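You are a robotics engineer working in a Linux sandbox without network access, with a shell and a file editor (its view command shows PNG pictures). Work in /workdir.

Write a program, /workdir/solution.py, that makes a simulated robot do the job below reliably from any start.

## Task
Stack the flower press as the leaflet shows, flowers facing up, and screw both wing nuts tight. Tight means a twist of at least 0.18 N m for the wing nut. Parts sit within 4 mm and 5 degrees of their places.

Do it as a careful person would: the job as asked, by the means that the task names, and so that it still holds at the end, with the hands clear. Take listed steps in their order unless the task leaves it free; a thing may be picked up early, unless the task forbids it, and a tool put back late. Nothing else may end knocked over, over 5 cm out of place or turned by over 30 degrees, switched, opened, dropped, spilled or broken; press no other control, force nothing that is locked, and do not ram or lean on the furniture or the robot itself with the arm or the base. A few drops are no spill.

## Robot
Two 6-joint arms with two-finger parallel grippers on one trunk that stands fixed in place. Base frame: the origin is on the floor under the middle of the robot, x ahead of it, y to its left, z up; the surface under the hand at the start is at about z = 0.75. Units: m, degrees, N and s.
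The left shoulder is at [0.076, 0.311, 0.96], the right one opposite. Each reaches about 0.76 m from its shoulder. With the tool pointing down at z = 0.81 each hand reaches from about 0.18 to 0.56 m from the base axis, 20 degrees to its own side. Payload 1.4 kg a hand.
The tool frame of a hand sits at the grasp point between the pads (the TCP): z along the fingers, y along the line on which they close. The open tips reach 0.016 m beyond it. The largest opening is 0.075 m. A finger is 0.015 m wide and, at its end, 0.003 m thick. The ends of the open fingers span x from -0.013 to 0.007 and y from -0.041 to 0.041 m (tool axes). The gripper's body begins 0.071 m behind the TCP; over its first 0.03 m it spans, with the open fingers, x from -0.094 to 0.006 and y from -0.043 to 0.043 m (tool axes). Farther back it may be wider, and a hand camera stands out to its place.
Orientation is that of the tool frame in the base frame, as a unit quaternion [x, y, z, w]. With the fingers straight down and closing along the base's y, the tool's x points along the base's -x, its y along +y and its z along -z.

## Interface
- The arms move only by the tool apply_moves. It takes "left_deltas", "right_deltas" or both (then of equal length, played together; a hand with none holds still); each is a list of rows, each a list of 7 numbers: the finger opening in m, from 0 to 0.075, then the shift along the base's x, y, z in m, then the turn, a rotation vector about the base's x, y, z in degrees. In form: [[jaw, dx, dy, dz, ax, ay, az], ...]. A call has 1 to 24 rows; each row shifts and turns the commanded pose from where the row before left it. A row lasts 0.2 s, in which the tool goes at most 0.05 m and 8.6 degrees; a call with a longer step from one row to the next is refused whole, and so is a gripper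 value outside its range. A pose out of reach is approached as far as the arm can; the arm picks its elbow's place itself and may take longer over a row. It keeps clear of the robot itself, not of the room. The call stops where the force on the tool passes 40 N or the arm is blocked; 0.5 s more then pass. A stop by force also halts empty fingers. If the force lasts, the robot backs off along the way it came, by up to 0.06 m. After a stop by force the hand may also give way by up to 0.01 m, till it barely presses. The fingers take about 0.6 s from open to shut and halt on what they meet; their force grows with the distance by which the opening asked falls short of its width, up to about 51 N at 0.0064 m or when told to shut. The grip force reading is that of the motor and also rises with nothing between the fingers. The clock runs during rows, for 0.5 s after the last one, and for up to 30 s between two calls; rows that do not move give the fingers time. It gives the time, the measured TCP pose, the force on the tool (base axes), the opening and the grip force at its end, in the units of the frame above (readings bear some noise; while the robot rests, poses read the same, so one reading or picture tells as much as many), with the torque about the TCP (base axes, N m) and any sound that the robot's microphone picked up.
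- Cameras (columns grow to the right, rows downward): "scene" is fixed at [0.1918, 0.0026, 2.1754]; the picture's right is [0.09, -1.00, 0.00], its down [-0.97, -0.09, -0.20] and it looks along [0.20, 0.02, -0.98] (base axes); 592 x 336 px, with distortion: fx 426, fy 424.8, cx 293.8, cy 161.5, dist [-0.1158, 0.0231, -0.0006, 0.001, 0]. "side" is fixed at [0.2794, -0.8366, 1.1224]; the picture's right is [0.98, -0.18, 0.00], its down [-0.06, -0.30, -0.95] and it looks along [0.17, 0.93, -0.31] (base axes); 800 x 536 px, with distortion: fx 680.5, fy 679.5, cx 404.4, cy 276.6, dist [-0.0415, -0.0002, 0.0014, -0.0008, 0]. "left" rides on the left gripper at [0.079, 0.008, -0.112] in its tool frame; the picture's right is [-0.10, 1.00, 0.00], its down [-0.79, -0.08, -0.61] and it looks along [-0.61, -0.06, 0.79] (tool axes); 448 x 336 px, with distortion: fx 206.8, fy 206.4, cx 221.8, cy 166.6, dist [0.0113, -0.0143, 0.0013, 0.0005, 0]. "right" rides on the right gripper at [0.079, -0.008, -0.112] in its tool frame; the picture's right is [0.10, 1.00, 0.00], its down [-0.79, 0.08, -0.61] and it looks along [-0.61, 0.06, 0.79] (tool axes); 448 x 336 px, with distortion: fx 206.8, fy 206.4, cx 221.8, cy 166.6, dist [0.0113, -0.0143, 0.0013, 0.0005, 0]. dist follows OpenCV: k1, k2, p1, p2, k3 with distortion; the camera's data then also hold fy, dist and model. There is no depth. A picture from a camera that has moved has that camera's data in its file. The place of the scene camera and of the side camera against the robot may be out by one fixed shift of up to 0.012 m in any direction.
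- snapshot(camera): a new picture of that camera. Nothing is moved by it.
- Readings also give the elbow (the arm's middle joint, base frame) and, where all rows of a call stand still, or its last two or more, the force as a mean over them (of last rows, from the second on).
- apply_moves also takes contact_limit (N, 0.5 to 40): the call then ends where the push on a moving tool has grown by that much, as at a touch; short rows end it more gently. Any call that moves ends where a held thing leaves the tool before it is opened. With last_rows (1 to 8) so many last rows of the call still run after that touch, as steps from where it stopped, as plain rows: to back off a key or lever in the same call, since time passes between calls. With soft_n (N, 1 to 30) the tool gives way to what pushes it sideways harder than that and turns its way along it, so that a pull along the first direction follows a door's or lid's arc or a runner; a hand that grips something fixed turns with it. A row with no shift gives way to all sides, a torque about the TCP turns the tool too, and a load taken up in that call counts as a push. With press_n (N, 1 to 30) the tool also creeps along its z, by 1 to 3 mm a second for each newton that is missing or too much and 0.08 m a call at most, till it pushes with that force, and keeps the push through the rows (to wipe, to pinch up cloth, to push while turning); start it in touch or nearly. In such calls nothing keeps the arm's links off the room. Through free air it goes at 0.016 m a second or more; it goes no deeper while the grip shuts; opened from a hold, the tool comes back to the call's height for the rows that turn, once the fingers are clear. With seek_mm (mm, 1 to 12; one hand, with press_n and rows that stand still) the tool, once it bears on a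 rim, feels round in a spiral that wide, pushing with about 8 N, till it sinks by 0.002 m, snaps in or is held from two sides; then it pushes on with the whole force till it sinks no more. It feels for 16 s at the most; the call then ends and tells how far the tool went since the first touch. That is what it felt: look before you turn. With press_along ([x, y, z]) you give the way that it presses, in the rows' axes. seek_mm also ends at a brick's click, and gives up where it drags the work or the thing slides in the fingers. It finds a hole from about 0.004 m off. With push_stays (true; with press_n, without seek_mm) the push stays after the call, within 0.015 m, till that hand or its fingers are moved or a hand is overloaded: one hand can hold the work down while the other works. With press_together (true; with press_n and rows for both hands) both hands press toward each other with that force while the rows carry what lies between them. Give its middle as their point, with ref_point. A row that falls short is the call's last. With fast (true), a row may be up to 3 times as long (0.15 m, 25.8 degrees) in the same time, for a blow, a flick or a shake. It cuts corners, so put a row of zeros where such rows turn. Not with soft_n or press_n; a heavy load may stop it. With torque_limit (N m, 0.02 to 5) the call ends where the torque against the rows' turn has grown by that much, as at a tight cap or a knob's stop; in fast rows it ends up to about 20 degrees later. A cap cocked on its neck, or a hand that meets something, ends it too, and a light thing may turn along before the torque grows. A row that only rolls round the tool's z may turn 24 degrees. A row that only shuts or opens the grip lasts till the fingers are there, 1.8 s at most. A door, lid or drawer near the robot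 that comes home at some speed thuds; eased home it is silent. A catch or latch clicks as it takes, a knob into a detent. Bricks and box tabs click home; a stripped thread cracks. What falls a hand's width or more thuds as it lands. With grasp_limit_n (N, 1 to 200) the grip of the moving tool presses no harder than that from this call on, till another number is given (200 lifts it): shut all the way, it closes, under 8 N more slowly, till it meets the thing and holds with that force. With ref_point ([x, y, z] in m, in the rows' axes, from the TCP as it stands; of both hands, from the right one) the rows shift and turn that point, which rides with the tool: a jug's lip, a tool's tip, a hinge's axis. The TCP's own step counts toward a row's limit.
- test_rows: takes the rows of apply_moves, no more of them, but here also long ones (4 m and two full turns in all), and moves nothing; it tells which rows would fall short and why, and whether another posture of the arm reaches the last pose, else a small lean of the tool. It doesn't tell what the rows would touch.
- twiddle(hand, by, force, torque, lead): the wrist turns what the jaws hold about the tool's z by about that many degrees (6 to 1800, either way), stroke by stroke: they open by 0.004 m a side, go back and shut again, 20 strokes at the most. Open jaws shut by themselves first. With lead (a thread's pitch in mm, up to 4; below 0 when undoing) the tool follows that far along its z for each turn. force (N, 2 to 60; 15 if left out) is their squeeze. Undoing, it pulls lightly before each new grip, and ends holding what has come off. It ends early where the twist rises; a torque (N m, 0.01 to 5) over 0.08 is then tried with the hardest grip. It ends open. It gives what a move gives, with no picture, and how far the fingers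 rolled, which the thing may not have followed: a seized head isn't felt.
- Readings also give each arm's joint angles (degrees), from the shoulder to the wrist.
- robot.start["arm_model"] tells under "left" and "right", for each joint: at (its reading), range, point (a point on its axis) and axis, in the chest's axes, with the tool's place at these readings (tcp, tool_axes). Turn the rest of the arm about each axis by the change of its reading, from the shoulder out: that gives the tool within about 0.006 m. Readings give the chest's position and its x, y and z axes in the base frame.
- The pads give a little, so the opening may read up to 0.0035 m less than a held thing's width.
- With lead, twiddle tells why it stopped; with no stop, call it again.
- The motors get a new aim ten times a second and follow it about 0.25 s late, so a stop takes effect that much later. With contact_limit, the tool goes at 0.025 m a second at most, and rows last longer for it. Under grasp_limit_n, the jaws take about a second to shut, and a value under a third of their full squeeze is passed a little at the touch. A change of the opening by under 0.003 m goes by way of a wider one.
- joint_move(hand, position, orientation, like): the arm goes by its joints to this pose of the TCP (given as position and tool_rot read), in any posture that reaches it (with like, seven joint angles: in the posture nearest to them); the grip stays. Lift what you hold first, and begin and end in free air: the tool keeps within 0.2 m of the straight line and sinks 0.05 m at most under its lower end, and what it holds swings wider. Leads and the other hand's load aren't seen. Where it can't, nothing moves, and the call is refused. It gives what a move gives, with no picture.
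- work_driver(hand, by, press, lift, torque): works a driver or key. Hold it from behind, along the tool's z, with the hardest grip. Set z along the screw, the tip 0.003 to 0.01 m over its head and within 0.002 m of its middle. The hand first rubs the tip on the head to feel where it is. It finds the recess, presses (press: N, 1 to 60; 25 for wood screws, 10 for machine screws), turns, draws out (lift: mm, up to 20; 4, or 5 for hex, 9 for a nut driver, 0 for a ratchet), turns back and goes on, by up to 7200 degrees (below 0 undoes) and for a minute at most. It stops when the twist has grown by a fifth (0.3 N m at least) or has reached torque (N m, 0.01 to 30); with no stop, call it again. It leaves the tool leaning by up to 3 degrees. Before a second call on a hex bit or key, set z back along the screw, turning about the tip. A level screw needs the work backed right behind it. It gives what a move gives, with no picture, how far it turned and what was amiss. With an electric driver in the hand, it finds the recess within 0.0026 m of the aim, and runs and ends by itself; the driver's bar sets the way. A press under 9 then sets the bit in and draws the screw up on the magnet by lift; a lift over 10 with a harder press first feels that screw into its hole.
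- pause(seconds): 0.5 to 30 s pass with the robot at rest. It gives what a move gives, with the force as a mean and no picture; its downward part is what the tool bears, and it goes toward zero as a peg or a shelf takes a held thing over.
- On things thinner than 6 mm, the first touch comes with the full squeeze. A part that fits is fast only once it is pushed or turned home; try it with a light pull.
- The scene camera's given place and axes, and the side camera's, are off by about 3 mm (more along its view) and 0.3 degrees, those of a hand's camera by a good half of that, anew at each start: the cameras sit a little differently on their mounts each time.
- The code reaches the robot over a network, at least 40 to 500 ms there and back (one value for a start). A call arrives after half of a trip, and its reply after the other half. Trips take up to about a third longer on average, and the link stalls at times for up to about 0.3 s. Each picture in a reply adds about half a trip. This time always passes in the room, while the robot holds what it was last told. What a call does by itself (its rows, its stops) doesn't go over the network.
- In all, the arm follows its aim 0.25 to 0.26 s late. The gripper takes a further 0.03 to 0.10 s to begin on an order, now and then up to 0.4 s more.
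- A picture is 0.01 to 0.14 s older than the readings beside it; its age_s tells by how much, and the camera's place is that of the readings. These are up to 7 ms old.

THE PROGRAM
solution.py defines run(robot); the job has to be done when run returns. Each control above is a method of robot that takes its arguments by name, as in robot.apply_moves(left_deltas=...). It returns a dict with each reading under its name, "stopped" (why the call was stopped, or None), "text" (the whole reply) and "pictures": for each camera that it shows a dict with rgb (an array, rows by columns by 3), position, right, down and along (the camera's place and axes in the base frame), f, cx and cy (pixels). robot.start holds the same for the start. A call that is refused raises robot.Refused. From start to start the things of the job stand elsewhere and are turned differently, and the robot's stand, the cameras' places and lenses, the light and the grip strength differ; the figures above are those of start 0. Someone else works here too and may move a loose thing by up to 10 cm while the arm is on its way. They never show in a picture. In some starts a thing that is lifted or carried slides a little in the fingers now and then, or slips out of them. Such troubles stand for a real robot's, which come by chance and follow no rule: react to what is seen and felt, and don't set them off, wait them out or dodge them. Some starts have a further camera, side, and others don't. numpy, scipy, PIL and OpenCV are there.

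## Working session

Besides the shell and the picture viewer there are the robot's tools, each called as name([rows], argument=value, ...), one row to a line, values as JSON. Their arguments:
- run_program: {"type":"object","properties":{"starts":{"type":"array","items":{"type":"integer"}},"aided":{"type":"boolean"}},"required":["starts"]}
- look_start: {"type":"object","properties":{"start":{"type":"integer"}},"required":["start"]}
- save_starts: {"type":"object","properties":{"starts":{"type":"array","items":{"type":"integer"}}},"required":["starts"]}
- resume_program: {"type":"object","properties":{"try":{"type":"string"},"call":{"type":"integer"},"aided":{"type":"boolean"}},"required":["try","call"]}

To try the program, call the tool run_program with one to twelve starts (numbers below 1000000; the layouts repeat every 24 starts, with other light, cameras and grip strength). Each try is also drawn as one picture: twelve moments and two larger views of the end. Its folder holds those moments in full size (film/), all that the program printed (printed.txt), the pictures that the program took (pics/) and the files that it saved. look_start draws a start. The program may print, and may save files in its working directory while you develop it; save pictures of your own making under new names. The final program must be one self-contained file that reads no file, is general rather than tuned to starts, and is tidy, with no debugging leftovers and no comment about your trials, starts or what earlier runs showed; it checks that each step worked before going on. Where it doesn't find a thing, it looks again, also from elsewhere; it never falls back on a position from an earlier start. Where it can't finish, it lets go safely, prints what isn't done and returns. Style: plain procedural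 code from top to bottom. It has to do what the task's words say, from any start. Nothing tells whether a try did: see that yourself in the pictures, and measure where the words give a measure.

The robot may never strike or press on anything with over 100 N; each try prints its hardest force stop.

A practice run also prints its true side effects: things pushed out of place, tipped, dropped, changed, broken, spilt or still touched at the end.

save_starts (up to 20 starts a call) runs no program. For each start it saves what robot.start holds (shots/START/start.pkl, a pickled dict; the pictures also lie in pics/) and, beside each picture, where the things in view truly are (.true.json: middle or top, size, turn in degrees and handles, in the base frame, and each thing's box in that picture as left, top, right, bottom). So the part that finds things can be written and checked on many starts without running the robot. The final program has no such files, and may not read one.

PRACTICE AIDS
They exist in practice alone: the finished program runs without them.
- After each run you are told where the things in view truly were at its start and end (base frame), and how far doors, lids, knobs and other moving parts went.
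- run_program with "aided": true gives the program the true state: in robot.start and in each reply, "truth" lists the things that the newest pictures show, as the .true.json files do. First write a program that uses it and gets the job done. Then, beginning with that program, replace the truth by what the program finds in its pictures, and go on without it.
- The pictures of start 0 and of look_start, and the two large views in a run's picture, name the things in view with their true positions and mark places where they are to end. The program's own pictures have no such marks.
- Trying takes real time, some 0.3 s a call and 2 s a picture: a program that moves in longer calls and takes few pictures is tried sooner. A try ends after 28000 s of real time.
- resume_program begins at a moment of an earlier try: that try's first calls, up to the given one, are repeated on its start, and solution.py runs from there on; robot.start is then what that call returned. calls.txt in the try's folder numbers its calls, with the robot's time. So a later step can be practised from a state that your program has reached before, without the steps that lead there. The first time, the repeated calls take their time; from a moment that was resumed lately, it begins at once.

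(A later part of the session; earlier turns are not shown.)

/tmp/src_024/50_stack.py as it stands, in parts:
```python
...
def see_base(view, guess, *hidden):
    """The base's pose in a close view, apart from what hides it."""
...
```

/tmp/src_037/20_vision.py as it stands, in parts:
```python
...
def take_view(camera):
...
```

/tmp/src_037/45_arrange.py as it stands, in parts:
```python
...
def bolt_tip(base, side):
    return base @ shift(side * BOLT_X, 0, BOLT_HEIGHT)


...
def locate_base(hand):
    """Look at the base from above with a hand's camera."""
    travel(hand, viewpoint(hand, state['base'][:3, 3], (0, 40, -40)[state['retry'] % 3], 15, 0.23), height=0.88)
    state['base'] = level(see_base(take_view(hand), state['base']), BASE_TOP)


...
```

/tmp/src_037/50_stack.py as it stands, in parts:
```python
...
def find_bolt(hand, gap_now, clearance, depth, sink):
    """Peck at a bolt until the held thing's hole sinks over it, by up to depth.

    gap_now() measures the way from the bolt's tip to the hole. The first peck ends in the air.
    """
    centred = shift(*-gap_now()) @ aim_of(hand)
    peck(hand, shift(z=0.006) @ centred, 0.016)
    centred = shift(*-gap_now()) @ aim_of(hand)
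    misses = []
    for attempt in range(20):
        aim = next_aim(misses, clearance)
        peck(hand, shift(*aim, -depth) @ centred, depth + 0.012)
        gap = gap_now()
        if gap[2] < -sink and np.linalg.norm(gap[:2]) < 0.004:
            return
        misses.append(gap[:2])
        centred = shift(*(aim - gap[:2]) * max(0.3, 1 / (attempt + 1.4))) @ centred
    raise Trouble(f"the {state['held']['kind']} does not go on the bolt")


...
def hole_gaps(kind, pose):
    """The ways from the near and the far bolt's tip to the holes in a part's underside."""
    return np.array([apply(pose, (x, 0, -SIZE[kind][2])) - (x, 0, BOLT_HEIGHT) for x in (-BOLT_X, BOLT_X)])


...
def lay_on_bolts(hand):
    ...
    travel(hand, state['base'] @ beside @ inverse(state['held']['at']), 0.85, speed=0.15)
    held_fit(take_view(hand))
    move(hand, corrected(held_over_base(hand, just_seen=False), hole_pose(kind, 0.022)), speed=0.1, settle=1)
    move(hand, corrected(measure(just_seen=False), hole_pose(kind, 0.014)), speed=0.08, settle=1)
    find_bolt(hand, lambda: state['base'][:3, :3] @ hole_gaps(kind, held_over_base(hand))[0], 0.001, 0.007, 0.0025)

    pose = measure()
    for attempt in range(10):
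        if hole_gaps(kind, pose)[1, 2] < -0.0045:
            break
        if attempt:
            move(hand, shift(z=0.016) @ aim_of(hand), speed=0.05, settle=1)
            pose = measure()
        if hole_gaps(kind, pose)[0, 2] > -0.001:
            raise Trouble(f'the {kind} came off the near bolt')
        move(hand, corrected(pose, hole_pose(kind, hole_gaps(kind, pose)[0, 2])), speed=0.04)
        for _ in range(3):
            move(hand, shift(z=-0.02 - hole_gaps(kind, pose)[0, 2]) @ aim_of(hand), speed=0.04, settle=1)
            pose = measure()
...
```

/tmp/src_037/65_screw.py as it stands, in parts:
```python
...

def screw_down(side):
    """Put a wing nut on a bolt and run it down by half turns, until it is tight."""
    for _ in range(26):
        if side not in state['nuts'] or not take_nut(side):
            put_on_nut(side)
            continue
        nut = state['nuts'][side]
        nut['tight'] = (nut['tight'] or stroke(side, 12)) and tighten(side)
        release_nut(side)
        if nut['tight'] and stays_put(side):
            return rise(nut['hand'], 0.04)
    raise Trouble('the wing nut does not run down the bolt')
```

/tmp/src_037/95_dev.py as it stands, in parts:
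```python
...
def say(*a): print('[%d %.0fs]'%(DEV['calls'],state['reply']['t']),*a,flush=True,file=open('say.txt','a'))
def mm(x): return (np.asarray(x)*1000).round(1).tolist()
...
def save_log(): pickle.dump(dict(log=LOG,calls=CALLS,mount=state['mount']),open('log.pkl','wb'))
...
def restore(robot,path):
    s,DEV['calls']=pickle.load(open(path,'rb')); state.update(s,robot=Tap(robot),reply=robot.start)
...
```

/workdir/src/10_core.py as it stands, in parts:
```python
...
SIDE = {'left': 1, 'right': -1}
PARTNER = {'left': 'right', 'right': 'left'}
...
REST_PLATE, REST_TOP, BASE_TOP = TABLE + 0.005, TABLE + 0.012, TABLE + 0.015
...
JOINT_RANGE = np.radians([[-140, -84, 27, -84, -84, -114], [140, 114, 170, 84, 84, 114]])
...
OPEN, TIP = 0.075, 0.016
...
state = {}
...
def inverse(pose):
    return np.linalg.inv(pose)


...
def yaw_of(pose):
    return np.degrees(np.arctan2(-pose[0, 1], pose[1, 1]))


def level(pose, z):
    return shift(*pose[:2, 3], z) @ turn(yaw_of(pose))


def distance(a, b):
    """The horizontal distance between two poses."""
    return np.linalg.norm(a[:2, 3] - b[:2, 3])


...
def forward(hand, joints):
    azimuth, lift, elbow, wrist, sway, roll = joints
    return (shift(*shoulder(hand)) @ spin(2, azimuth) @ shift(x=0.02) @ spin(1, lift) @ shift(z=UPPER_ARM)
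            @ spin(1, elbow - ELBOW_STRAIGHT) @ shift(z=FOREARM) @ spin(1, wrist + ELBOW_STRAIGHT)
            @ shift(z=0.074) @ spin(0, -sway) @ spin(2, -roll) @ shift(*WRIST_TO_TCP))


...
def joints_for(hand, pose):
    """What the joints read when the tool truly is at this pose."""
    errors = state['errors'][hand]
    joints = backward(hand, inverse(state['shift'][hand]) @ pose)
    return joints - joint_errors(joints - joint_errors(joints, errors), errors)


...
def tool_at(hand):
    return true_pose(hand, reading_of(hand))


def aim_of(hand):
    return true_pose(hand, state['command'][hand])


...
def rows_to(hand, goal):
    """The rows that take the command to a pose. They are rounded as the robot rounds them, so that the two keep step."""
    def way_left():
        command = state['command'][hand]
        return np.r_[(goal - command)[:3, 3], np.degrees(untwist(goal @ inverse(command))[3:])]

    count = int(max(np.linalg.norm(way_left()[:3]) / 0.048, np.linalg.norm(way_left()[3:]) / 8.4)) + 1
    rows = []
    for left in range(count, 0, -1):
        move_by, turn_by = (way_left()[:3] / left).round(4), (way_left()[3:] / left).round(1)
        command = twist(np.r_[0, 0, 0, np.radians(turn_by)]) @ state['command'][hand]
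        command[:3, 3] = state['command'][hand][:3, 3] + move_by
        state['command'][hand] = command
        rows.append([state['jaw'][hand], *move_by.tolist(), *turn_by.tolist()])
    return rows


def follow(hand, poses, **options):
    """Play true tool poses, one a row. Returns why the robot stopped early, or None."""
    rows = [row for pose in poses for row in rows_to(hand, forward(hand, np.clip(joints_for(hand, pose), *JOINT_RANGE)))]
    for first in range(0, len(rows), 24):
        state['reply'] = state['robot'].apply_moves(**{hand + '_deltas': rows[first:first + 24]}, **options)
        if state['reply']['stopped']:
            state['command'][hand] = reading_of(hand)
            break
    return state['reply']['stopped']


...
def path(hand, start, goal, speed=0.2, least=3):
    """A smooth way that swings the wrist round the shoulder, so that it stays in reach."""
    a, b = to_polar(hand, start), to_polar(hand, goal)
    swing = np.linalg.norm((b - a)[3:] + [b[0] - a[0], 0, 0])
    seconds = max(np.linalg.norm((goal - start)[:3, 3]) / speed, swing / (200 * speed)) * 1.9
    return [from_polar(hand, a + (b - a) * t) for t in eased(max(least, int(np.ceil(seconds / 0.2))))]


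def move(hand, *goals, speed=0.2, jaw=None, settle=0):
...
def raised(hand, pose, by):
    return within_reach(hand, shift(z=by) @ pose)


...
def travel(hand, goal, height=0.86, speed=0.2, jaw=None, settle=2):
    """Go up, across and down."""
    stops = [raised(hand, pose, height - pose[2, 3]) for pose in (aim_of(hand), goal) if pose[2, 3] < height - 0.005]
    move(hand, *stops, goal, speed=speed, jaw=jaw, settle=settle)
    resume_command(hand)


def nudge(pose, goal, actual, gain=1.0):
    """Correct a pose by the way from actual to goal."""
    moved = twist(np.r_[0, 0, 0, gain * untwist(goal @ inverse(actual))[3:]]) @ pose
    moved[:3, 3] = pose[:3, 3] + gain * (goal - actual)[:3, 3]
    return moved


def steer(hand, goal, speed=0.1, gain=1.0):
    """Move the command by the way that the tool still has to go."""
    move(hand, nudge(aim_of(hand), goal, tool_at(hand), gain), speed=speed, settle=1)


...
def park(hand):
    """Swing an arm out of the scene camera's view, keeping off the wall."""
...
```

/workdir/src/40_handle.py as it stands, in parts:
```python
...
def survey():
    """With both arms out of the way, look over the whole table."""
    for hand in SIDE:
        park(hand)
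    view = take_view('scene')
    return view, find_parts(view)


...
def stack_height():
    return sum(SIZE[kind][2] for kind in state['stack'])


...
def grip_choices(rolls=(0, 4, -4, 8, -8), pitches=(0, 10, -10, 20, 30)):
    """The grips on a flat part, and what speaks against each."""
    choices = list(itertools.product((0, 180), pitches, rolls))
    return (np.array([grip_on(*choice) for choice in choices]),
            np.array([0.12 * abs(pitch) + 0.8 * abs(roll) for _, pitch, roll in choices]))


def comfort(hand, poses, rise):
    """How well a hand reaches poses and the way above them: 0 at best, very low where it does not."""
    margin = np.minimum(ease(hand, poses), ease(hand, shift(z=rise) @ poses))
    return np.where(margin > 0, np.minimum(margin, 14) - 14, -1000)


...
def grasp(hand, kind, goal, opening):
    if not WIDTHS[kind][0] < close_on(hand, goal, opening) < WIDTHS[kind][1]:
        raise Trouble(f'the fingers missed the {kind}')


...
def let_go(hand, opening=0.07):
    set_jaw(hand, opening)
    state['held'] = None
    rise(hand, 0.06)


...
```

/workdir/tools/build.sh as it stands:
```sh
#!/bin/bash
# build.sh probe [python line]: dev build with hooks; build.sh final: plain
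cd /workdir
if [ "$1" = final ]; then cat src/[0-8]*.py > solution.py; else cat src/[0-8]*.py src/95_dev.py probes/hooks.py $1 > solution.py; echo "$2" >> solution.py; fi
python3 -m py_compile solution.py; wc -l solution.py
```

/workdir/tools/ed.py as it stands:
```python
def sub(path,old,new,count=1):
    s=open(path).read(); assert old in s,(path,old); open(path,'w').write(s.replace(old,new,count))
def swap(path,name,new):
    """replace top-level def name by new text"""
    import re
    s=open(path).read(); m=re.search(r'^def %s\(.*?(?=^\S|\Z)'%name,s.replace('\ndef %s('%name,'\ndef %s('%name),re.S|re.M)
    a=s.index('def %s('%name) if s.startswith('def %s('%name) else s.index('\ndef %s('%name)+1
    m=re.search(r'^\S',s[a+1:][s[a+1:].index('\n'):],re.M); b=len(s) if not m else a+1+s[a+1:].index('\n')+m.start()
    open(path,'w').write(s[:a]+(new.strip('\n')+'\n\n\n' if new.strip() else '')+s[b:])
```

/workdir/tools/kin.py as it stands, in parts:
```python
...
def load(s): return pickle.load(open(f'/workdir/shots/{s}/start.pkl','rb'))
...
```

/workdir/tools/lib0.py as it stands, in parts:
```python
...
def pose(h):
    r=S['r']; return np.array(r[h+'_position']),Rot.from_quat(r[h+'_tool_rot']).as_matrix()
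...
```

```bash
cd /workdir; cat > /tmp/e1.py <<'E'
import sys; sys.path.insert(0,'tools')
from ed import *
sub('src/10_core.py','"""The rows that take the command to a pose. They are rounded as the robot rounds them, so that the two keep step."""','"""The rows that take the command to a pose, rounded as the robot rounds them, so that the two keep step."""')
sub('src/10_core.py','''    rows = [row for pose in poses for row in rows_to(hand, forward(hand, np.clip(joints_for(hand, pose), *JOINT_RANGE)))]
''','''    readings = [forward(hand, np.clip(joints_for(hand, pose), *JOINT_RANGE)) for pose in poses]
    rows = [row for reading in readings for row in rows_to(hand, reading)]
''')
sub('src/50_stack.py','''        if hole_gaps(kind, pose)[1, 2] < -0.0045:
            break
        if attempt:''','''        if hole_gaps(kind, pose)[1, 2] < -0.0032:
            break
        if attempt:''')
sub('src/65_screw.py','''def screw_down(side):
    """Put a wing nut on a bolt and run it down by half turns, until it is tight."""
''','''def slide_press_back(place):
    """Take the board by its sides and slide the press over the table to a place."""
    grips, strains = grip_choices(rolls=(0,))
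    grips[:, :3, 3] += [(-grip[0, 3], 0, stack_height()) for grip in grips]
    scores = {hand: comfort(hand, state['base'] @ grips, 0.03) + comfort(hand, place @ grips, 0.03) - strains
              for hand in SIDE}
    hand = max(SIDE, key=lambda hand: scores[hand].max())
    if scores[hand].max() < -100:
        return
    grip = grips[scores[hand].argmax()]
    park(PARTNER[hand])
    travel(hand, raised(hand, state['base'] @ grip, 0.08), height=0.88, jaw=OPEN)
    state['base'] = level(see_base(take_view(hand), state['base']), BASE_TOP)
    grasp(hand, 'plate', state['base'] @ grip, OPEN)
    goal = place @ inverse(state['base']) @ tool_at(hand)
    grip = inverse(state['base']) @ tool_at(hand)
    for _ in range(2):
        steer(hand, goal, speed=0.04)
    state['base'] = level(tool_at(hand) @ inverse(grip), BASE_TOP)
    move(hand, nudge(aim_of(hand), tool_at(hand), aim_of(hand), 0.7), speed=0.04)
    let_go(hand, OPEN)
    locate_base(hand)


def screw_down(side):
    """Put a wing nut on a bolt and run it down by half turns, until it is tight. That may turn the press."""
    place = state.setdefault('place', state['base'])
    if distance(bolt_tip(state['base'], side), bolt_tip(place, side)) > 0.03:
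        slide_press_back(place)
''')
E
python3 /tmp/e1.py; python3 tools/lint.py; cat probes/far.py | head -30; ls runs/037_start45/; grep -n "checkpoint" runs/037_start45/say.txt; sed -n '850,860p' runs/037_start45/calls.txt | cut -c1-150
```

```text
unused []
long [] lines 2219
sys.path.insert(0,'/workdir/tools')
import dev
_pe=carry_by_edge
def carry_by_edge(hand,part,way):
    say('edge',vs_truth(part),mm(way)); _pe(hand,part,way)
_sj=set_jaw
def set_jaw(hand,opening,**k):
    w=_sj(hand,opening,**k)
    if k: take_view(hand); say('jaw',opening,w,[(t['centre'],t['yaw']) for t in true_things('yellow')])
    return w
_sl=slide
def slide(hand,start,way):
    take_view(hand); _sl(hand,start,way); take_view(hand); say('slid',hand,to_polar(hand,start)[3:].round(),mm(way),'miss',mm(tool_at(hand)[:3,3]-start[:3,3]-[*way,0]))
def run(robot):
    begin(Tap(robot)); DEV['most']=0
    try:
        get_ready(); sweep('nut',2); free_the_blotters(); place_base()
        say('base',mm(state['base'][:2,3]),yaw_of(state['base']),[mm(n['at'][:2,3]) for n in state['loose']['nut']])
        for _ in range(3):
            parts=off_the_press(survey()[1]); y=next(p for p in parts if p['kind']=='yellow'); say('yellow r %.3f'%radius_of('right',y['at']),round(yaw_of(y['at'])))
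            if radius_of('right',y['at'])<.635 or _==2: break
            across=y['at'][:2,1]*np.sign(y['at'][:2,1]@(shoulder('right')[:2]-y['at'][:2,3]))
            carry_by_edge('right',y,across*.035)
        for _ in range(6):
            far=[n for n in state['loose']['nut'] if min(radius_of(h,n['at']) for h in SIDE)>.64]
            if not far: break
            nut=look_again_at(far[0]); say('far nut',nut and [round(radius_of(h,nut['at']),3) for h in SIDE])
            if not move_nut(nut,SIDE,0,state['base']): push_nut(nut)
        survey()
    except Trouble as e: say('TROUBLE',e)
calls.txt
ck_01.pkl
ck_02.pkl
ck_03.pkl
ck_04.pkl
ck_05.pkl
ck_06.pkl
ck_07.pkl
ck_08.pkl
ck_09.pkl
ck_10.pkl
ck_11.pkl
ck_12.pkl
ck_13.pkl
ck_14.pkl
film
film.png
log.pkl
pics
printed.txt
say.txt
solution.py
1:[54 118s] checkpoint 01
6:[89 186s] checkpoint 02
7:[111 230s] checkpoint 03
21:[150 284s] checkpoint 04
35:[192 350s] checkpoint 05
49:[234 413s] checkpoint 06
67:[300 530s] checkpoint 07
81:[342 593s] checkpoint 08
95:[384 657s] checkpoint 09
111:[436 746s] checkpoint 10
125:[479 812s] checkpoint 11
139:[526 898s] checkpoint 12
151:[565 965s] checkpoint 13
198:[856 1535s] checkpoint 14
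850 1527.5 s apply_moves
851 1529.9 s apply_moves
852 1530.9 s apply_moves
853 1532.2 s apply_moves
854 1532.3 s snapshot
855 1534.0 s apply_moves
856 1535.1 s apply_moves
857 1536.3 s apply_moves
858 1537.1 s apply_moves
859 1538.2 s apply_moves
860 1539.5 s apply_moves
```

```bash
cd /workdir; cat > /tmp/e2.py <<'E'
import sys; sys.path.insert(0,'tools')
from ed import *
sub('src/65_screw.py','''    goal = place @ inverse(state['base']) @ tool_at(hand)
    grip = inverse(state['base']) @ tool_at(hand)
    for _ in range(2):
        steer(hand, goal, speed=0.04)
    state['base'] = level(tool_at(hand) @ inverse(grip), BASE_TOP)
    move(hand, nudge(aim_of(hand), tool_at(hand), aim_of(hand), 0.7), speed=0.04)
''','''    grip = inverse(state['base']) @ tool_at(hand)
    for _ in range(2):
        steer(hand, place @ grip, speed=0.04)
    state['base'] = level(tool_at(hand) @ inverse(grip), BASE_TOP)
''')
E
python3 /tmp/e2.py; cat > probes/slide.py <<'E'
def run(robot):
    restore(robot,'/workdir/runs/037_start45/ck_14.pkl'); DEV['most']=0
    state['place']=pickle.load(open('/workdir/runs/037_start45/ck_13.pkl','rb'))[0]['base']
    state['retry']=0
    try:
        say('base',mm(state['base'][:2,3]),yaw_of(state['base']),'place',mm(state['place'][:2,3]),yaw_of(state['place']))
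        slide_press_back(state['place'])
        say('base',mm(state['base'][:2,3]),yaw_of(state['base']))
        survey()
    except Trouble as e: say('TROUBLE',e)
    finally: save_log()
E
tools/build.sh probes/slide.py
```

```text
2329 solution.py
```

resume_program(try="037_start45", call=856)

```text
start 45: the program ran to its end; ended at 1568 s after 16 calls; force stops 0; side effects: none; picture: runs/038_start45/film.png
truly, at the start (base frame, m): press base middle [0.588, 0.073, 0.778], turned 0.0 degrees; corrugated spacer middle [0.372, 0.294, 0.763], turned -85.0 degrees; pink flower blotter middle [0.537, -0.207, 0.763], turned -83.0 degrees; corrugated spacer middle [0.459, 0.301, 0.763], turned -85.0 degrees; yellow flower blotter middle [0.71, -0.187, 0.763], turned -83.0 degrees; corrugated spacer middle [0.546, 0.308, 0.763], turned -85.0 degrees; blue flower blotter middle [0.451, -0.217, 0.763], turned -83.0 degrees; corrugated spacer middle [0.632, 0.315, 0.763], turned -85.0 degrees; press board middle [0.52, -0.257, 0.77], turned 74.0 degrees; washer middle [0.354, 0.001, 0.764], turned -99.0 degrees; washer middle [0.346, -0.05, 0.764], turned -99.0 degrees; wing nut middle [0.616, 0.152, 0.758], turned 74.0 degrees; wing nut middle [0.4, 0.124, 0.758], turned 157.0 degrees; washer rest middle [0.35, -0.025, 0.756], turned -99.0 degrees; drying rest middle [0.58, -0.202, 0.756], turned -83.0 degrees; drying rest middle [0.502, 0.304, 0.756], turned -85.0 degrees
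truly, at the end (base frame, m): press base middle [0.466, 0.033, 0.778], turned 70.0 degrees; corrugated spacer middle [0.465, 0.033, 0.766], turned -111.0 degrees; pink flower blotter middle [0.465, 0.034, 0.769], turned -110.0 degrees; corrugated spacer middle [0.465, 0.032, 0.771], turned -111.0 degrees; yellow flower blotter middle [0.466, 0.034, 0.774], turned -110.0 degrees; corrugated spacer middle [0.466, 0.032, 0.776], turned -111.0 degrees; blue flower blotter middle [0.467, 0.034, 0.779], turned -111.0 degrees; corrugated spacer middle [0.466, 0.032, 0.781], turned -111.0 degrees; press board middle [0.466, 0.034, 0.789], turned 69.0 degrees; washer middle [0.495, 0.113, 0.796], turned 156.0 degrees; washer middle [0.436, -0.046, 0.795], turned -16.0 degrees; wing nut middle [0.616, 0.152, 0.758], turned 74.0 degrees; wing nut middle [0.436, -0.047, 0.805], turned -38.0 degrees; drying rest middle [0.502, 0.304, 0.756], turned -85.0 degrees
```

```bash
cd /workdir; cat runs/038_start45/say.txt | cut -c1-200
```

```text
[856 1535s] base [514.0, 9.4] 53.56894440146667 place [461.2, 33.1] 69.47694984380848
[869 1560s] base [466.5, 31.3] 69.37744874176342
```

View /workdir/runs/038_start45/film.png

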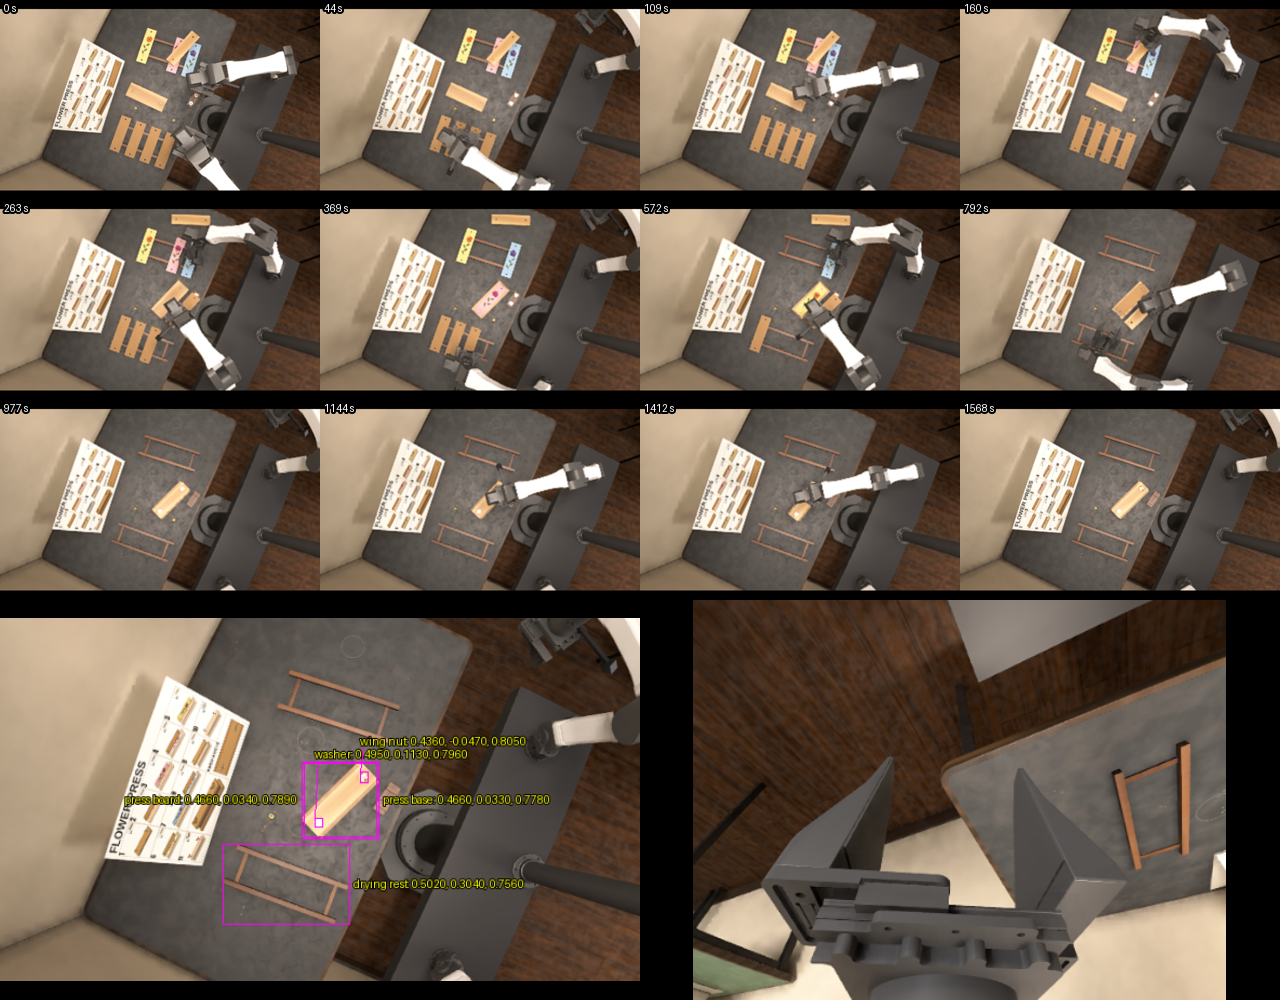

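```bash
cd /workdir; python3 - <<'E'
import sys; sys.path.insert(0,'tools')
from ed import *
sub('src/50_stack.py','if gap[2] < -sink and np.linalg.norm(gap[:2]) < 0.004:','if gap[2] < -sink and np.linalg.norm(gap[:2]) < min(0.001 - gap[2], 0.004):')
E
rm -rf /tmp/src_039; cp -r src /tmp/src_039; tools/build.sh probes/full.py; python3 tools/lint.py
```

```text
2323 solution.py
unused []
long [] lines 2217
```

run_program(starts=[48,49,50,51,52,53])

```text
start 48: the program ran to its end; ended at 2228 s after 1137 calls; force stops 0; side effects: none; picture: runs/039_start48/film.png
truly, at the start (base frame, m): press base middle [0.591, -0.039, 0.778], turned -177.0 degrees; corrugated spacer middle [0.397, 0.338, 0.763], turned -104.0 degrees; pink flower blotter middle [0.49, -0.226, 0.778], turned -106.0 degrees; corrugated spacer middle [0.481, 0.317, 0.763], turned -104.0 degrees; yellow flower blotter middle [0.657, -0.275, 0.763], turned -105.0 degrees; corrugated spacer middle [0.566, 0.296, 0.763], turned -104.0 degrees; blue flower blotter middle [0.406, -0.203, 0.778], turned -105.0 degrees; corrugated spacer middle [0.65, 0.274, 0.763], turned -104.0 degrees; press board middle [0.508, -0.157, 0.766], turned -10.0 degrees; washer middle [0.384, 0.085, 0.764], turned -101.0 degrees; washer middle [0.374, 0.034, 0.764], turned -101.0 degrees; wing nut middle [0.46, 0.082, 0.758], turned 106.0 degrees; wing nut middle [0.392, -0.039, 0.758], turned -59.0 degrees; washer rest middle [0.379, 0.06, 0.756], turned -101.0 degrees; drying rest middle [0.531, -0.24, 0.756], turned -105.0 degrees; drying rest middle [0.524, 0.306, 0.756], turned -104.0 degrees
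truly, at the end (base frame, m): press base middle [0.48, 0.04, 0.778], turned -84.0 degrees; corrugated spacer middle [0.479, 0.039, 0.766], turned 96.0 degrees; pink flower blotter middle [0.481, 0.04, 0.769], turned -84.0 degrees; corrugated spacer middle [0.48, 0.04, 0.771], turned 96.0 degrees; yellow flower blotter middle [0.48, 0.041, 0.774], turned -84.0 degrees; corrugated spacer middle [0.48, 0.04, 0.776], turned 96.0 degrees; blue flower blotter middle [0.48, 0.041, 0.779], turned -84.0 degrees; corrugated spacer middle [0.48, 0.039, 0.781], turned 96.0 degrees; press board middle [0.481, 0.041, 0.789], turned 96.0 degrees; washer middle [0.47, 0.124, 0.795], turned 173.0 degrees; washer middle [0.489, -0.044, 0.795], turned -7.0 degrees; wing nut middle [0.471, 0.124, 0.805], turned -179.0 degrees; wing nut middle [0.489, -0.045, 0.805], turned -114.0 degrees; washer rest middle [0.379, 0.06, 0.756], turned -101.0 degrees; drying rest middle [0.523, 0.306, 0.756], turned -104.0 degrees; drying rest middle [0.531, -0.24, 0.756], turned -105.0 degrees
While placing the base: it found no way there; nothing moved
A wing nut is tight: the wrist reads 0.55 N m
A wing nut is tight: the wrist reads 0.50 N m
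While trying a wing nut again: the fingers missed the nut
A wing nut is tight: the wrist reads 0.57 N m
A wing nut is tight: the wrist reads 0.54 N m

start 49: the program ran to its end; ended at 2284 s after 1144 calls; force stops 0; side effects: none; picture: runs/039_start49/film.png
truly, at the start (base frame, m): press base middle [0.554, 0.125, 0.778], turned -83.0 degrees; corrugated spacer middle [0.424, 0.374, 0.763], turned -79.0 degrees; pink flower blotter middle [0.447, -0.159, 0.763], turned -80.0 degrees; corrugated spacer middle [0.509, 0.39, 0.763], turned -79.0 degrees; yellow flower blotter middle [0.618, -0.127, 0.763], turned -80.0 degrees; corrugated spacer middle [0.595, 0.407, 0.763], turned -79.0 degrees; blue flower blotter middle [0.361, -0.175, 0.763], turned -80.0 degrees; corrugated spacer middle [0.68, 0.423, 0.763], turned -79.0 degrees; press board middle [0.351, -0.128, 0.77], turned 94.0 degrees; washer middle [0.456, 0.124, 0.764], turned -89.0 degrees; washer middle [0.456, 0.072, 0.764], turned -89.0 degrees; wing nut middle [0.336, 0.244, 0.758], turned -109.0 degrees; wing nut middle [0.641, 0.119, 0.758], turned 41.0 degrees; washer rest middle [0.456, 0.098, 0.756], turned -89.0 degrees; drying rest middle [0.49, -0.151, 0.756], turned -80.0 degrees; drying rest middle [0.552, 0.399, 0.756], turned -79.0 degrees
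truly, at the end (base frame, m): press base middle [0.382, 0.067, 0.778], turned -95.0 degrees; corrugated spacer middle [0.381, 0.066, 0.766], turned 85.0 degrees; pink flower blotter middle [0.383, 0.067, 0.769], turned -95.0 degrees; corrugated spacer middle [0.381, 0.067, 0.771], turned 85.0 degrees; yellow flower blotter middle [0.383, 0.068, 0.774], turned -95.0 degrees; corrugated spacer middle [0.382, 0.066, 0.776], turned 85.0 degrees; blue flower blotter middle [0.382, 0.068, 0.779], turned -96.0 degrees; corrugated spacer middle [0.381, 0.067, 0.781], turned 85.0 degrees; press board middle [0.381, 0.068, 0.789], turned 85.0 degrees; washer middle [0.39, 0.152, 0.795], turned -178.0 degrees; washer middle [0.374, -0.018, 0.795], turned -45.0 degrees; wing nut middle [0.374, -0.017, 0.805], turned 56.0 degrees; wing nut middle [0.389, 0.152, 0.805], turned -4.0 degrees; washer rest middle [0.456, 0.098, 0.756], turned -89.0 degrees; drying rest middle [0.552, 0.398, 0.756], turned -79.0 degrees; drying rest middle [0.489, -0.151, 0.756], turned -80.0 degrees
A wing nut is tight: the wrist reads 0.52 N m
A wing nut is tight: the wrist reads 0.50 N m
A wing nut is tight: the wrist reads 0.57 N m
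A wing nut is tight: the wrist reads 0.58 N m

start 50: the program ran to its end; ended at 2339 s after 1205 calls; force stops 0; side effects: none; picture: runs/039_start50/film.png
truly, at the start (base frame, m): press base middle [0.54, 0.025, 0.778], turned -106.0 degrees; corrugated spacer middle [0.404, 0.355, 0.763], turned -110.0 degrees; pink flower blotter middle [0.504, -0.271, 0.763], turned -87.0 degrees; corrugated spacer middle [0.486, 0.325, 0.763], turned -110.0 degrees; yellow flower blotter middle [0.678, -0.263, 0.763], turned -87.0 degrees; corrugated spacer middle [0.567, 0.295, 0.763], turned -110.0 degrees; blue flower blotter middle [0.417, -0.275, 0.763], turned -87.0 degrees; corrugated spacer middle [0.649, 0.265, 0.763], turned -110.0 degrees; press board middle [0.541, -0.233, 0.77], turned -133.0 degrees; washer middle [0.399, 0.064, 0.764], turned -104.0 degrees; washer middle [0.386, 0.014, 0.764], turned -104.0 degrees; wing nut middle [0.361, -0.105, 0.758], turned -82.0 degrees; wing nut middle [0.647, 0.122, 0.758], turned -128.0 degrees; washer rest middle [0.393, 0.039, 0.756], turned -104.0 degrees; drying rest middle [0.526, 0.31, 0.756], turned -110.0 degrees; drying rest middle [0.548, -0.269, 0.756], turned -87.0 degrees
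truly, at the end (base frame, m): press base middle [0.463, 0.016, 0.778], turned -95.0 degrees; corrugated spacer middle [0.463, 0.015, 0.766], turned 85.0 degrees; pink flower blotter middle [0.463, 0.016, 0.769], turned -95.0 degrees; corrugated spacer middle [0.462, 0.015, 0.771], turned 85.0 degrees; yellow flower blotter middle [0.464, 0.017, 0.774], turned 85.0 degrees; corrugated spacer middle [0.462, 0.015, 0.776], turned 85.0 degrees; blue flower blotter middle [0.464, 0.017, 0.779], turned -95.0 degrees; corrugated spacer middle [0.463, 0.015, 0.781], turned 85.0 degrees; press board middle [0.463, 0.015, 0.789], turned -95.0 degrees; washer middle [0.47, 0.101, 0.795], turned 156.0 degrees; washer middle [0.455, -0.069, 0.795], turned 12.0 degrees; wing nut middle [0.456, -0.069, 0.805], turned -119.0 degrees; wing nut middle [0.47, 0.101, 0.805], turned 158.0 degrees; washer rest middle [0.393, 0.039, 0.756], turned -104.0 degrees; drying rest middle [0.526, 0.31, 0.756], turned -110.0 degrees; drying rest middle [0.548, -0.269, 0.756], turned -87.0 degrees
A wing nut is tight: the wrist reads 0.62 N m
While screwing on a wing nut: the fingers do not touch at the height they should
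While screwing on a wing nut: the fingers do not touch at the height they should
A wing nut is tight: the wrist reads 0.67 N m
A wing nut is tight: the wrist reads 0.48 N m
A wing nut is tight: the wrist reads 0.57 N m

start 51: the program ran to its end; ended at 2256 s after 1167 calls; force stops 0; side effects: none; picture: runs/039_start51/film.png
truly, at the start (base frame, m): press base middle [0.547, 0.184, 0.778], turned 18.0 degrees; corrugated spacer middle [0.336, 0.436, 0.763], turned -86.0 degrees; pink flower blotter middle [0.413, -0.04, 0.763], turned -90.0 degrees; corrugated spacer middle [0.423, 0.442, 0.763], turned -86.0 degrees; yellow flower blotter middle [0.587, -0.04, 0.763], turned -90.0 degrees; corrugated spacer middle [0.51, 0.447, 0.763], turned -86.0 degrees; blue flower blotter middle [0.326, -0.041, 0.763], turned -90.0 degrees; corrugated spacer middle [0.596, 0.453, 0.763], turned -86.0 degrees; press board middle [0.503, -0.191, 0.763], turned 83.0 degrees; washer middle [0.31, 0.179, 0.764], turned -64.0 degrees; washer middle [0.333, 0.132, 0.764], turned -64.0 degrees; wing nut middle [0.318, 0.244, 0.758], turned -156.0 degrees; wing nut middle [0.396, 0.23, 0.758], turned 72.0 degrees; washer rest middle [0.321, 0.156, 0.756], turned -64.0 degrees; drying rest middle [0.466, 0.445, 0.756], turned -86.0 degrees; drying rest middle [0.457, -0.04, 0.756], turned -90.0 degrees
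truly, at the end (base frame, m): press base middle [0.474, 0.188, 0.778], turned 78.0 degrees; corrugated spacer middle [0.473, 0.189, 0.766], turned 78.0 degrees; pink flower blotter middle [0.473, 0.189, 0.769], turned -102.0 degrees; corrugated spacer middle [0.473, 0.189, 0.771], turned 78.0 degrees; yellow flower blotter middle [0.475, 0.188, 0.774], turned -102.0 degrees; corrugated spacer middle [0.474, 0.187, 0.776], turned 78.0 degrees; blue flower blotter middle [0.474, 0.189, 0.779], turned -102.0 degrees; corrugated spacer middle [0.474, 0.187, 0.781], turned 78.0 degrees; press board middle [0.473, 0.187, 0.789], turned 78.0 degrees; washer middle [0.457, 0.104, 0.795], turned -31.0 degrees; washer middle [0.491, 0.271, 0.795], turned 165.0 degrees; wing nut middle [0.492, 0.271, 0.805], turned 178.0 degrees; wing nut middle [0.457, 0.104, 0.805], turned -7.0 degrees; drying rest middle [0.466, 0.445, 0.756], turned -86.0 degrees; washer rest middle [0.321, 0.155, 0.756], turned -64.0 degrees; drying rest middle [0.457, -0.04, 0.756], turned -90.0 degrees
While stacking the pink: the far end of the pink is not seen
A wing nut is tight: the wrist reads 0.53 N m
A wing nut is tight: the wrist reads 0.47 N m
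A wing nut is tight: the wrist reads 0.47 N m
A wing nut is tight: the wrist reads 0.54 N m

start 52: the program ran to its end; ended at 2533 s after 1186 calls; force stops 0; side effects: none; picture: runs/039_start52/film.png
truly, at the start (base frame, m): press base middle [0.57, 0.068, 0.778], turned 3.0 degrees; corrugated spacer middle [0.357, 0.232, 0.763], turned -87.0 degrees; pink flower blotter middle [0.532, -0.252, 0.763], turned -92.0 degrees; corrugated spacer middle [0.443, 0.237, 0.763], turned -87.0 degrees; yellow flower blotter middle [0.706, -0.259, 0.763], turned -92.0 degrees; corrugated spacer middle [0.53, 0.242, 0.763], turned -87.0 degrees; blue flower blotter middle [0.445, -0.248, 0.763], turned -93.0 degrees; corrugated spacer middle [0.617, 0.247, 0.763], turned -87.0 degrees; press board middle [0.512, -0.25, 0.77], turned -119.0 degrees; washer middle [0.423, 0.014, 0.764], turned -92.0 degrees; washer middle [0.42, -0.038, 0.764], turned -92.0 degrees; wing nut middle [0.597, -0.048, 0.758], turned 134.0 degrees; wing nut middle [0.348, 0.024, 0.758], turned 117.0 degrees; drying rest middle [0.487, 0.24, 0.756], turned -87.0 degrees; washer rest middle [0.422, -0.012, 0.756], turned -92.0 degrees; drying rest middle [0.576, -0.253, 0.756], turned -92.0 degrees
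truly, at the end (base frame, m): press base middle [0.361, -0.182, 0.778], turned -90.0 degrees; corrugated spacer middle [0.362, -0.182, 0.766], turned -90.0 degrees; pink flower blotter middle [0.361, -0.183, 0.769], turned -90.0 degrees; corrugated spacer middle [0.361, -0.182, 0.771], turned -90.0 degrees; yellow flower blotter middle [0.361, -0.182, 0.774], turned -90.0 degrees; corrugated spacer middle [0.361, -0.182, 0.776], turned -90.0 degrees; blue flower blotter middle [0.362, -0.182, 0.779], turned -90.0 degrees; corrugated spacer middle [0.361, -0.182, 0.781], turned -90.0 degrees; press board middle [0.361, -0.183, 0.789], turned -90.0 degrees; washer middle [0.361, -0.097, 0.795], turned -150.0 degrees; washer middle [0.362, -0.267, 0.795], turned 3.0 degrees; wing nut middle [0.361, -0.097, 0.805], turned 45.0 degrees; wing nut middle [0.361, -0.267, 0.805], turned 25.0 degrees; washer rest middle [0.422, -0.012, 0.756], turned -92.0 degrees; drying rest middle [0.584, -0.255, 0.756], turned -94.0 degrees; drying rest middle [0.487, 0.24, 0.756], turned -87.0 degrees
A wing nut is tight: the wrist reads 0.50 N m
A wing nut is tight: the wrist reads 0.50 N m
A wing nut is tight: the wrist reads 0.55 N m
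A wing nut is tight: the wrist reads 0.57 N m

start 53: the program ran to its end; ended at 2118 s after 1141 calls; force stops 0; side effects: none; picture: runs/039_start53/film.png
truly, at the start (base frame, m): press base middle [0.541, 0.031, 0.778], turned 137.0 degrees; corrugated spacer middle [0.372, 0.266, 0.763], turned -77.0 degrees; pink flower blotter middle [0.459, -0.263, 0.763], turned -90.0 degrees; corrugated spacer middle [0.457, 0.286, 0.763], turned -77.0 degrees; yellow flower blotter middle [0.633, -0.263, 0.763], turned -90.0 degrees; corrugated spacer middle [0.542, 0.305, 0.763], turned -77.0 degrees; blue flower blotter middle [0.372, -0.263, 0.763], turned -90.0 degrees; corrugated spacer middle [0.626, 0.325, 0.763], turned -77.0 degrees; press board middle [0.557, -0.197, 0.77], turned 12.0 degrees; washer middle [0.353, -0.002, 0.764], turned -78.0 degrees; washer middle [0.364, -0.053, 0.764], turned -78.0 degrees; wing nut middle [0.5, -0.113, 0.758], turned -109.0 degrees; wing nut middle [0.526, -0.389, 0.758], turned -132.0 degrees; washer rest middle [0.358, -0.027, 0.756], turned -78.0 degrees; drying rest middle [0.503, -0.263, 0.756], turned -90.0 degrees; drying rest middle [0.499, 0.296, 0.756], turned -77.0 degrees
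truly, at the end (base frame, m): press base middle [0.418, 0.03, 0.778], turned 103.0 degrees; corrugated spacer middle [0.418, 0.03, 0.766], turned -78.0 degrees; pink flower blotter middle [0.419, 0.03, 0.769], turned -78.0 degrees; corrugated spacer middle [0.417, 0.029, 0.771], turned -77.0 degrees; yellow flower blotter middle [0.419, 0.031, 0.774], turned -78.0 degrees; corrugated spacer middle [0.419, 0.03, 0.776], turned -77.0 degrees; blue flower blotter middle [0.419, 0.03, 0.779], turned -77.0 degrees; corrugated spacer middle [0.418, 0.029, 0.781], turned -78.0 degrees; press board middle [0.417, 0.03, 0.789], turned 103.0 degrees; washer middle [0.4, 0.113, 0.795], turned -172.0 degrees; washer middle [0.437, -0.053, 0.795], turned 34.0 degrees; wing nut middle [0.4, 0.113, 0.805], turned 166.0 degrees; wing nut middle [0.437, -0.053, 0.805], turned 121.0 degrees; washer rest middle [0.358, -0.027, 0.756], turned -78.0 degrees; drying rest middle [0.499, 0.296, 0.756], turned -77.0 degrees; drying rest middle [0.502, -0.263, 0.756], turned -90.0 degrees
A wing nut is tight: the wrist reads 0.75 N m
A wing nut is tight: the wrist reads 0.49 N m
A wing nut is tight: the wrist reads 0.65 N m
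A wing nut is tight: the wrist reads 0.60 N m
```

```bash
cd /workdir; grep -E "TROUBLE|GAVE|SOUND|RESYNC" runs/039_start*/say.txt | cut -c1-170; echo; grep -B12 -A6 -m1 "TROUBLE" runs/039_start50/say.txt | cut -c1-200; echo; grep -B6 "TROUBLE" runs/039_start48/say.txt | cut -c1-200 | tail -9; echo;  grep -B6 "TROUBLE" runs/039_start51/say.txt | cut -c1-200
```

```text
runs/039_start48/say.txt:[149 316s] TROUBLE it found no way there; nothing moved
runs/039_start48/say.txt:[160 341s] RESYNC ['travel', 'park', 'survey', 'find_base']
runs/039_start48/say.txt:[1057 2096s] TROUBLE the fingers missed the nut
runs/039_start50/say.txt:[849 1630s] TROUBLE the fingers do not touch at the height they should
runs/039_start50/say.txt:[873 1678s] TROUBLE the fingers do not touch at the height they should
runs/039_start51/say.txt:[225 417s] TROUBLE the far end of the pink is not seen

[781 1504s] stroke False z [816.6, 812.8, 805.0] yaw -90 M [0.16, -0.21, 0.01] F [-4.7, -2.3, 11.5] w 0.0129 []
[786 1515s]  nut on bolt 0.82 [0.5, -0.5] 0
[792 1532s] stroke False z [815.7, 812.3, 805.0] yaw -89 M [-0.12, 0.27, 0.14] F [6.0, 1.9, 11.0] w 0.0128 []
[797 1543s]  nut on bolt 0.82 [1.2, 0.3] 12
[806 1556s] STOP stopped in row 3 (right hand): the torque grew by the amount asked; the commanded pose is now the measured one
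[806 1557s] stroke True z [817.2, 817.9, 805.0] yaw 91 M [-0.17, 0.21, -0.06] F [5.8, 4.9, 2.3] w 0.0126 []
[827 1584s] tight True [0.01, 0.14, 0.17, 0.16, 0.19, 0.2, 0.22, 0.28, 0.28, 0.28, 0.27, 0.31, 0.25, 0.18, 0.09, 0.12, 0.29, 0.34, 0.38, 0.4, 0.62] F [1.9, 1.2, 21.9] []
[831 1590s]  nut on bolt 0.84 [1.0, 1.0] 19
[833 1593s] checkpoint 14
[838 1607s] small left nut ('0.93', [648.0, 121.5, 758.0], 54, None)
[841 1614s] pick left [59. 46.  0.]
[844 1622s] small left nut ('0.97', [646.5, 120.0, 758.0], 54, None)
[849 1630s] TROUBLE the fingers do not touch at the height they should
[861 1653s] small left nut ('0.94', [648.5, 121.5, 758.0], 54, None)
[864 1660s] pick left [59. 46.  0.]
[867 1669s] small left nut ('0.97', [647.0, 120.0, 758.0], 54, None)
[873 1678s] TROUBLE the fingers do not touch at the height they should
[885 1701s] small left nut ('0.92', [647.5, 120.5, 758.0], 54, None)
[888 1708s] pick left [59. 46.  0.]

[149 316s] TROUBLE it found no way there; nothing moved
--
[1014 2026s] stroke True z [816.8, 817.2, 805.0] yaw 77 M [0.04, -0.1, -0.09] F [2.7, -1.1, -0.1] w 0.0123 []
[1034 2052s] tight True [-0.02, 0.19, 0.09, 0.1, 0.14, 0.05, 0.02, 0.14, 0.2, 0.22, 0.21, 0.28, 0.29, 0.25, 0.33, 0.41, 0.41, 0.43, 0.48, 0.5] F [0.1, -0.6, 24.8] []
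[1038 2057s]  nut on bolt 0.87 [-0.2, 0.3] 23
[1040 2061s] checkpoint 15
[1045 2078s]  nut on bolt 0.88 [0.5, 0.3] 26
[1051 2088s] touch right excess 1.0 lag [-3.2, -1.7, 5.4]
[1057 2096s] TROUBLE the fingers missed the nut

[216 410s]    far [[-2.2, -1.4, -10.6], [-2.4, -3.1, -1.6]] []
[218 413s] own [[-1.4, -1.4, -17.9], [-2.4, -3.6, 0.7]] lag [9.2, 12.2, 22.4]
[219 413s]    far [[-1.2, -1.5, -17.4], [-1.9, -2.9, -1.2]] []
[221 415s] own [[-1.0, -1.3, -18.9], [-2.2, -2.9, 0.8]] lag [9.4, 11.9, 24.2]
[222 415s]    far [[-0.8, -1.4, -18.4], [-1.7, -2.3, -1.4]] []
[224 417s] own [[-16.1, 1.2, -19.5], [-16.7, 0.6, -5.2]] lag [3.7, 5.9, 8.9]
[225 417s] TROUBLE the far end of the pink is not seen
```

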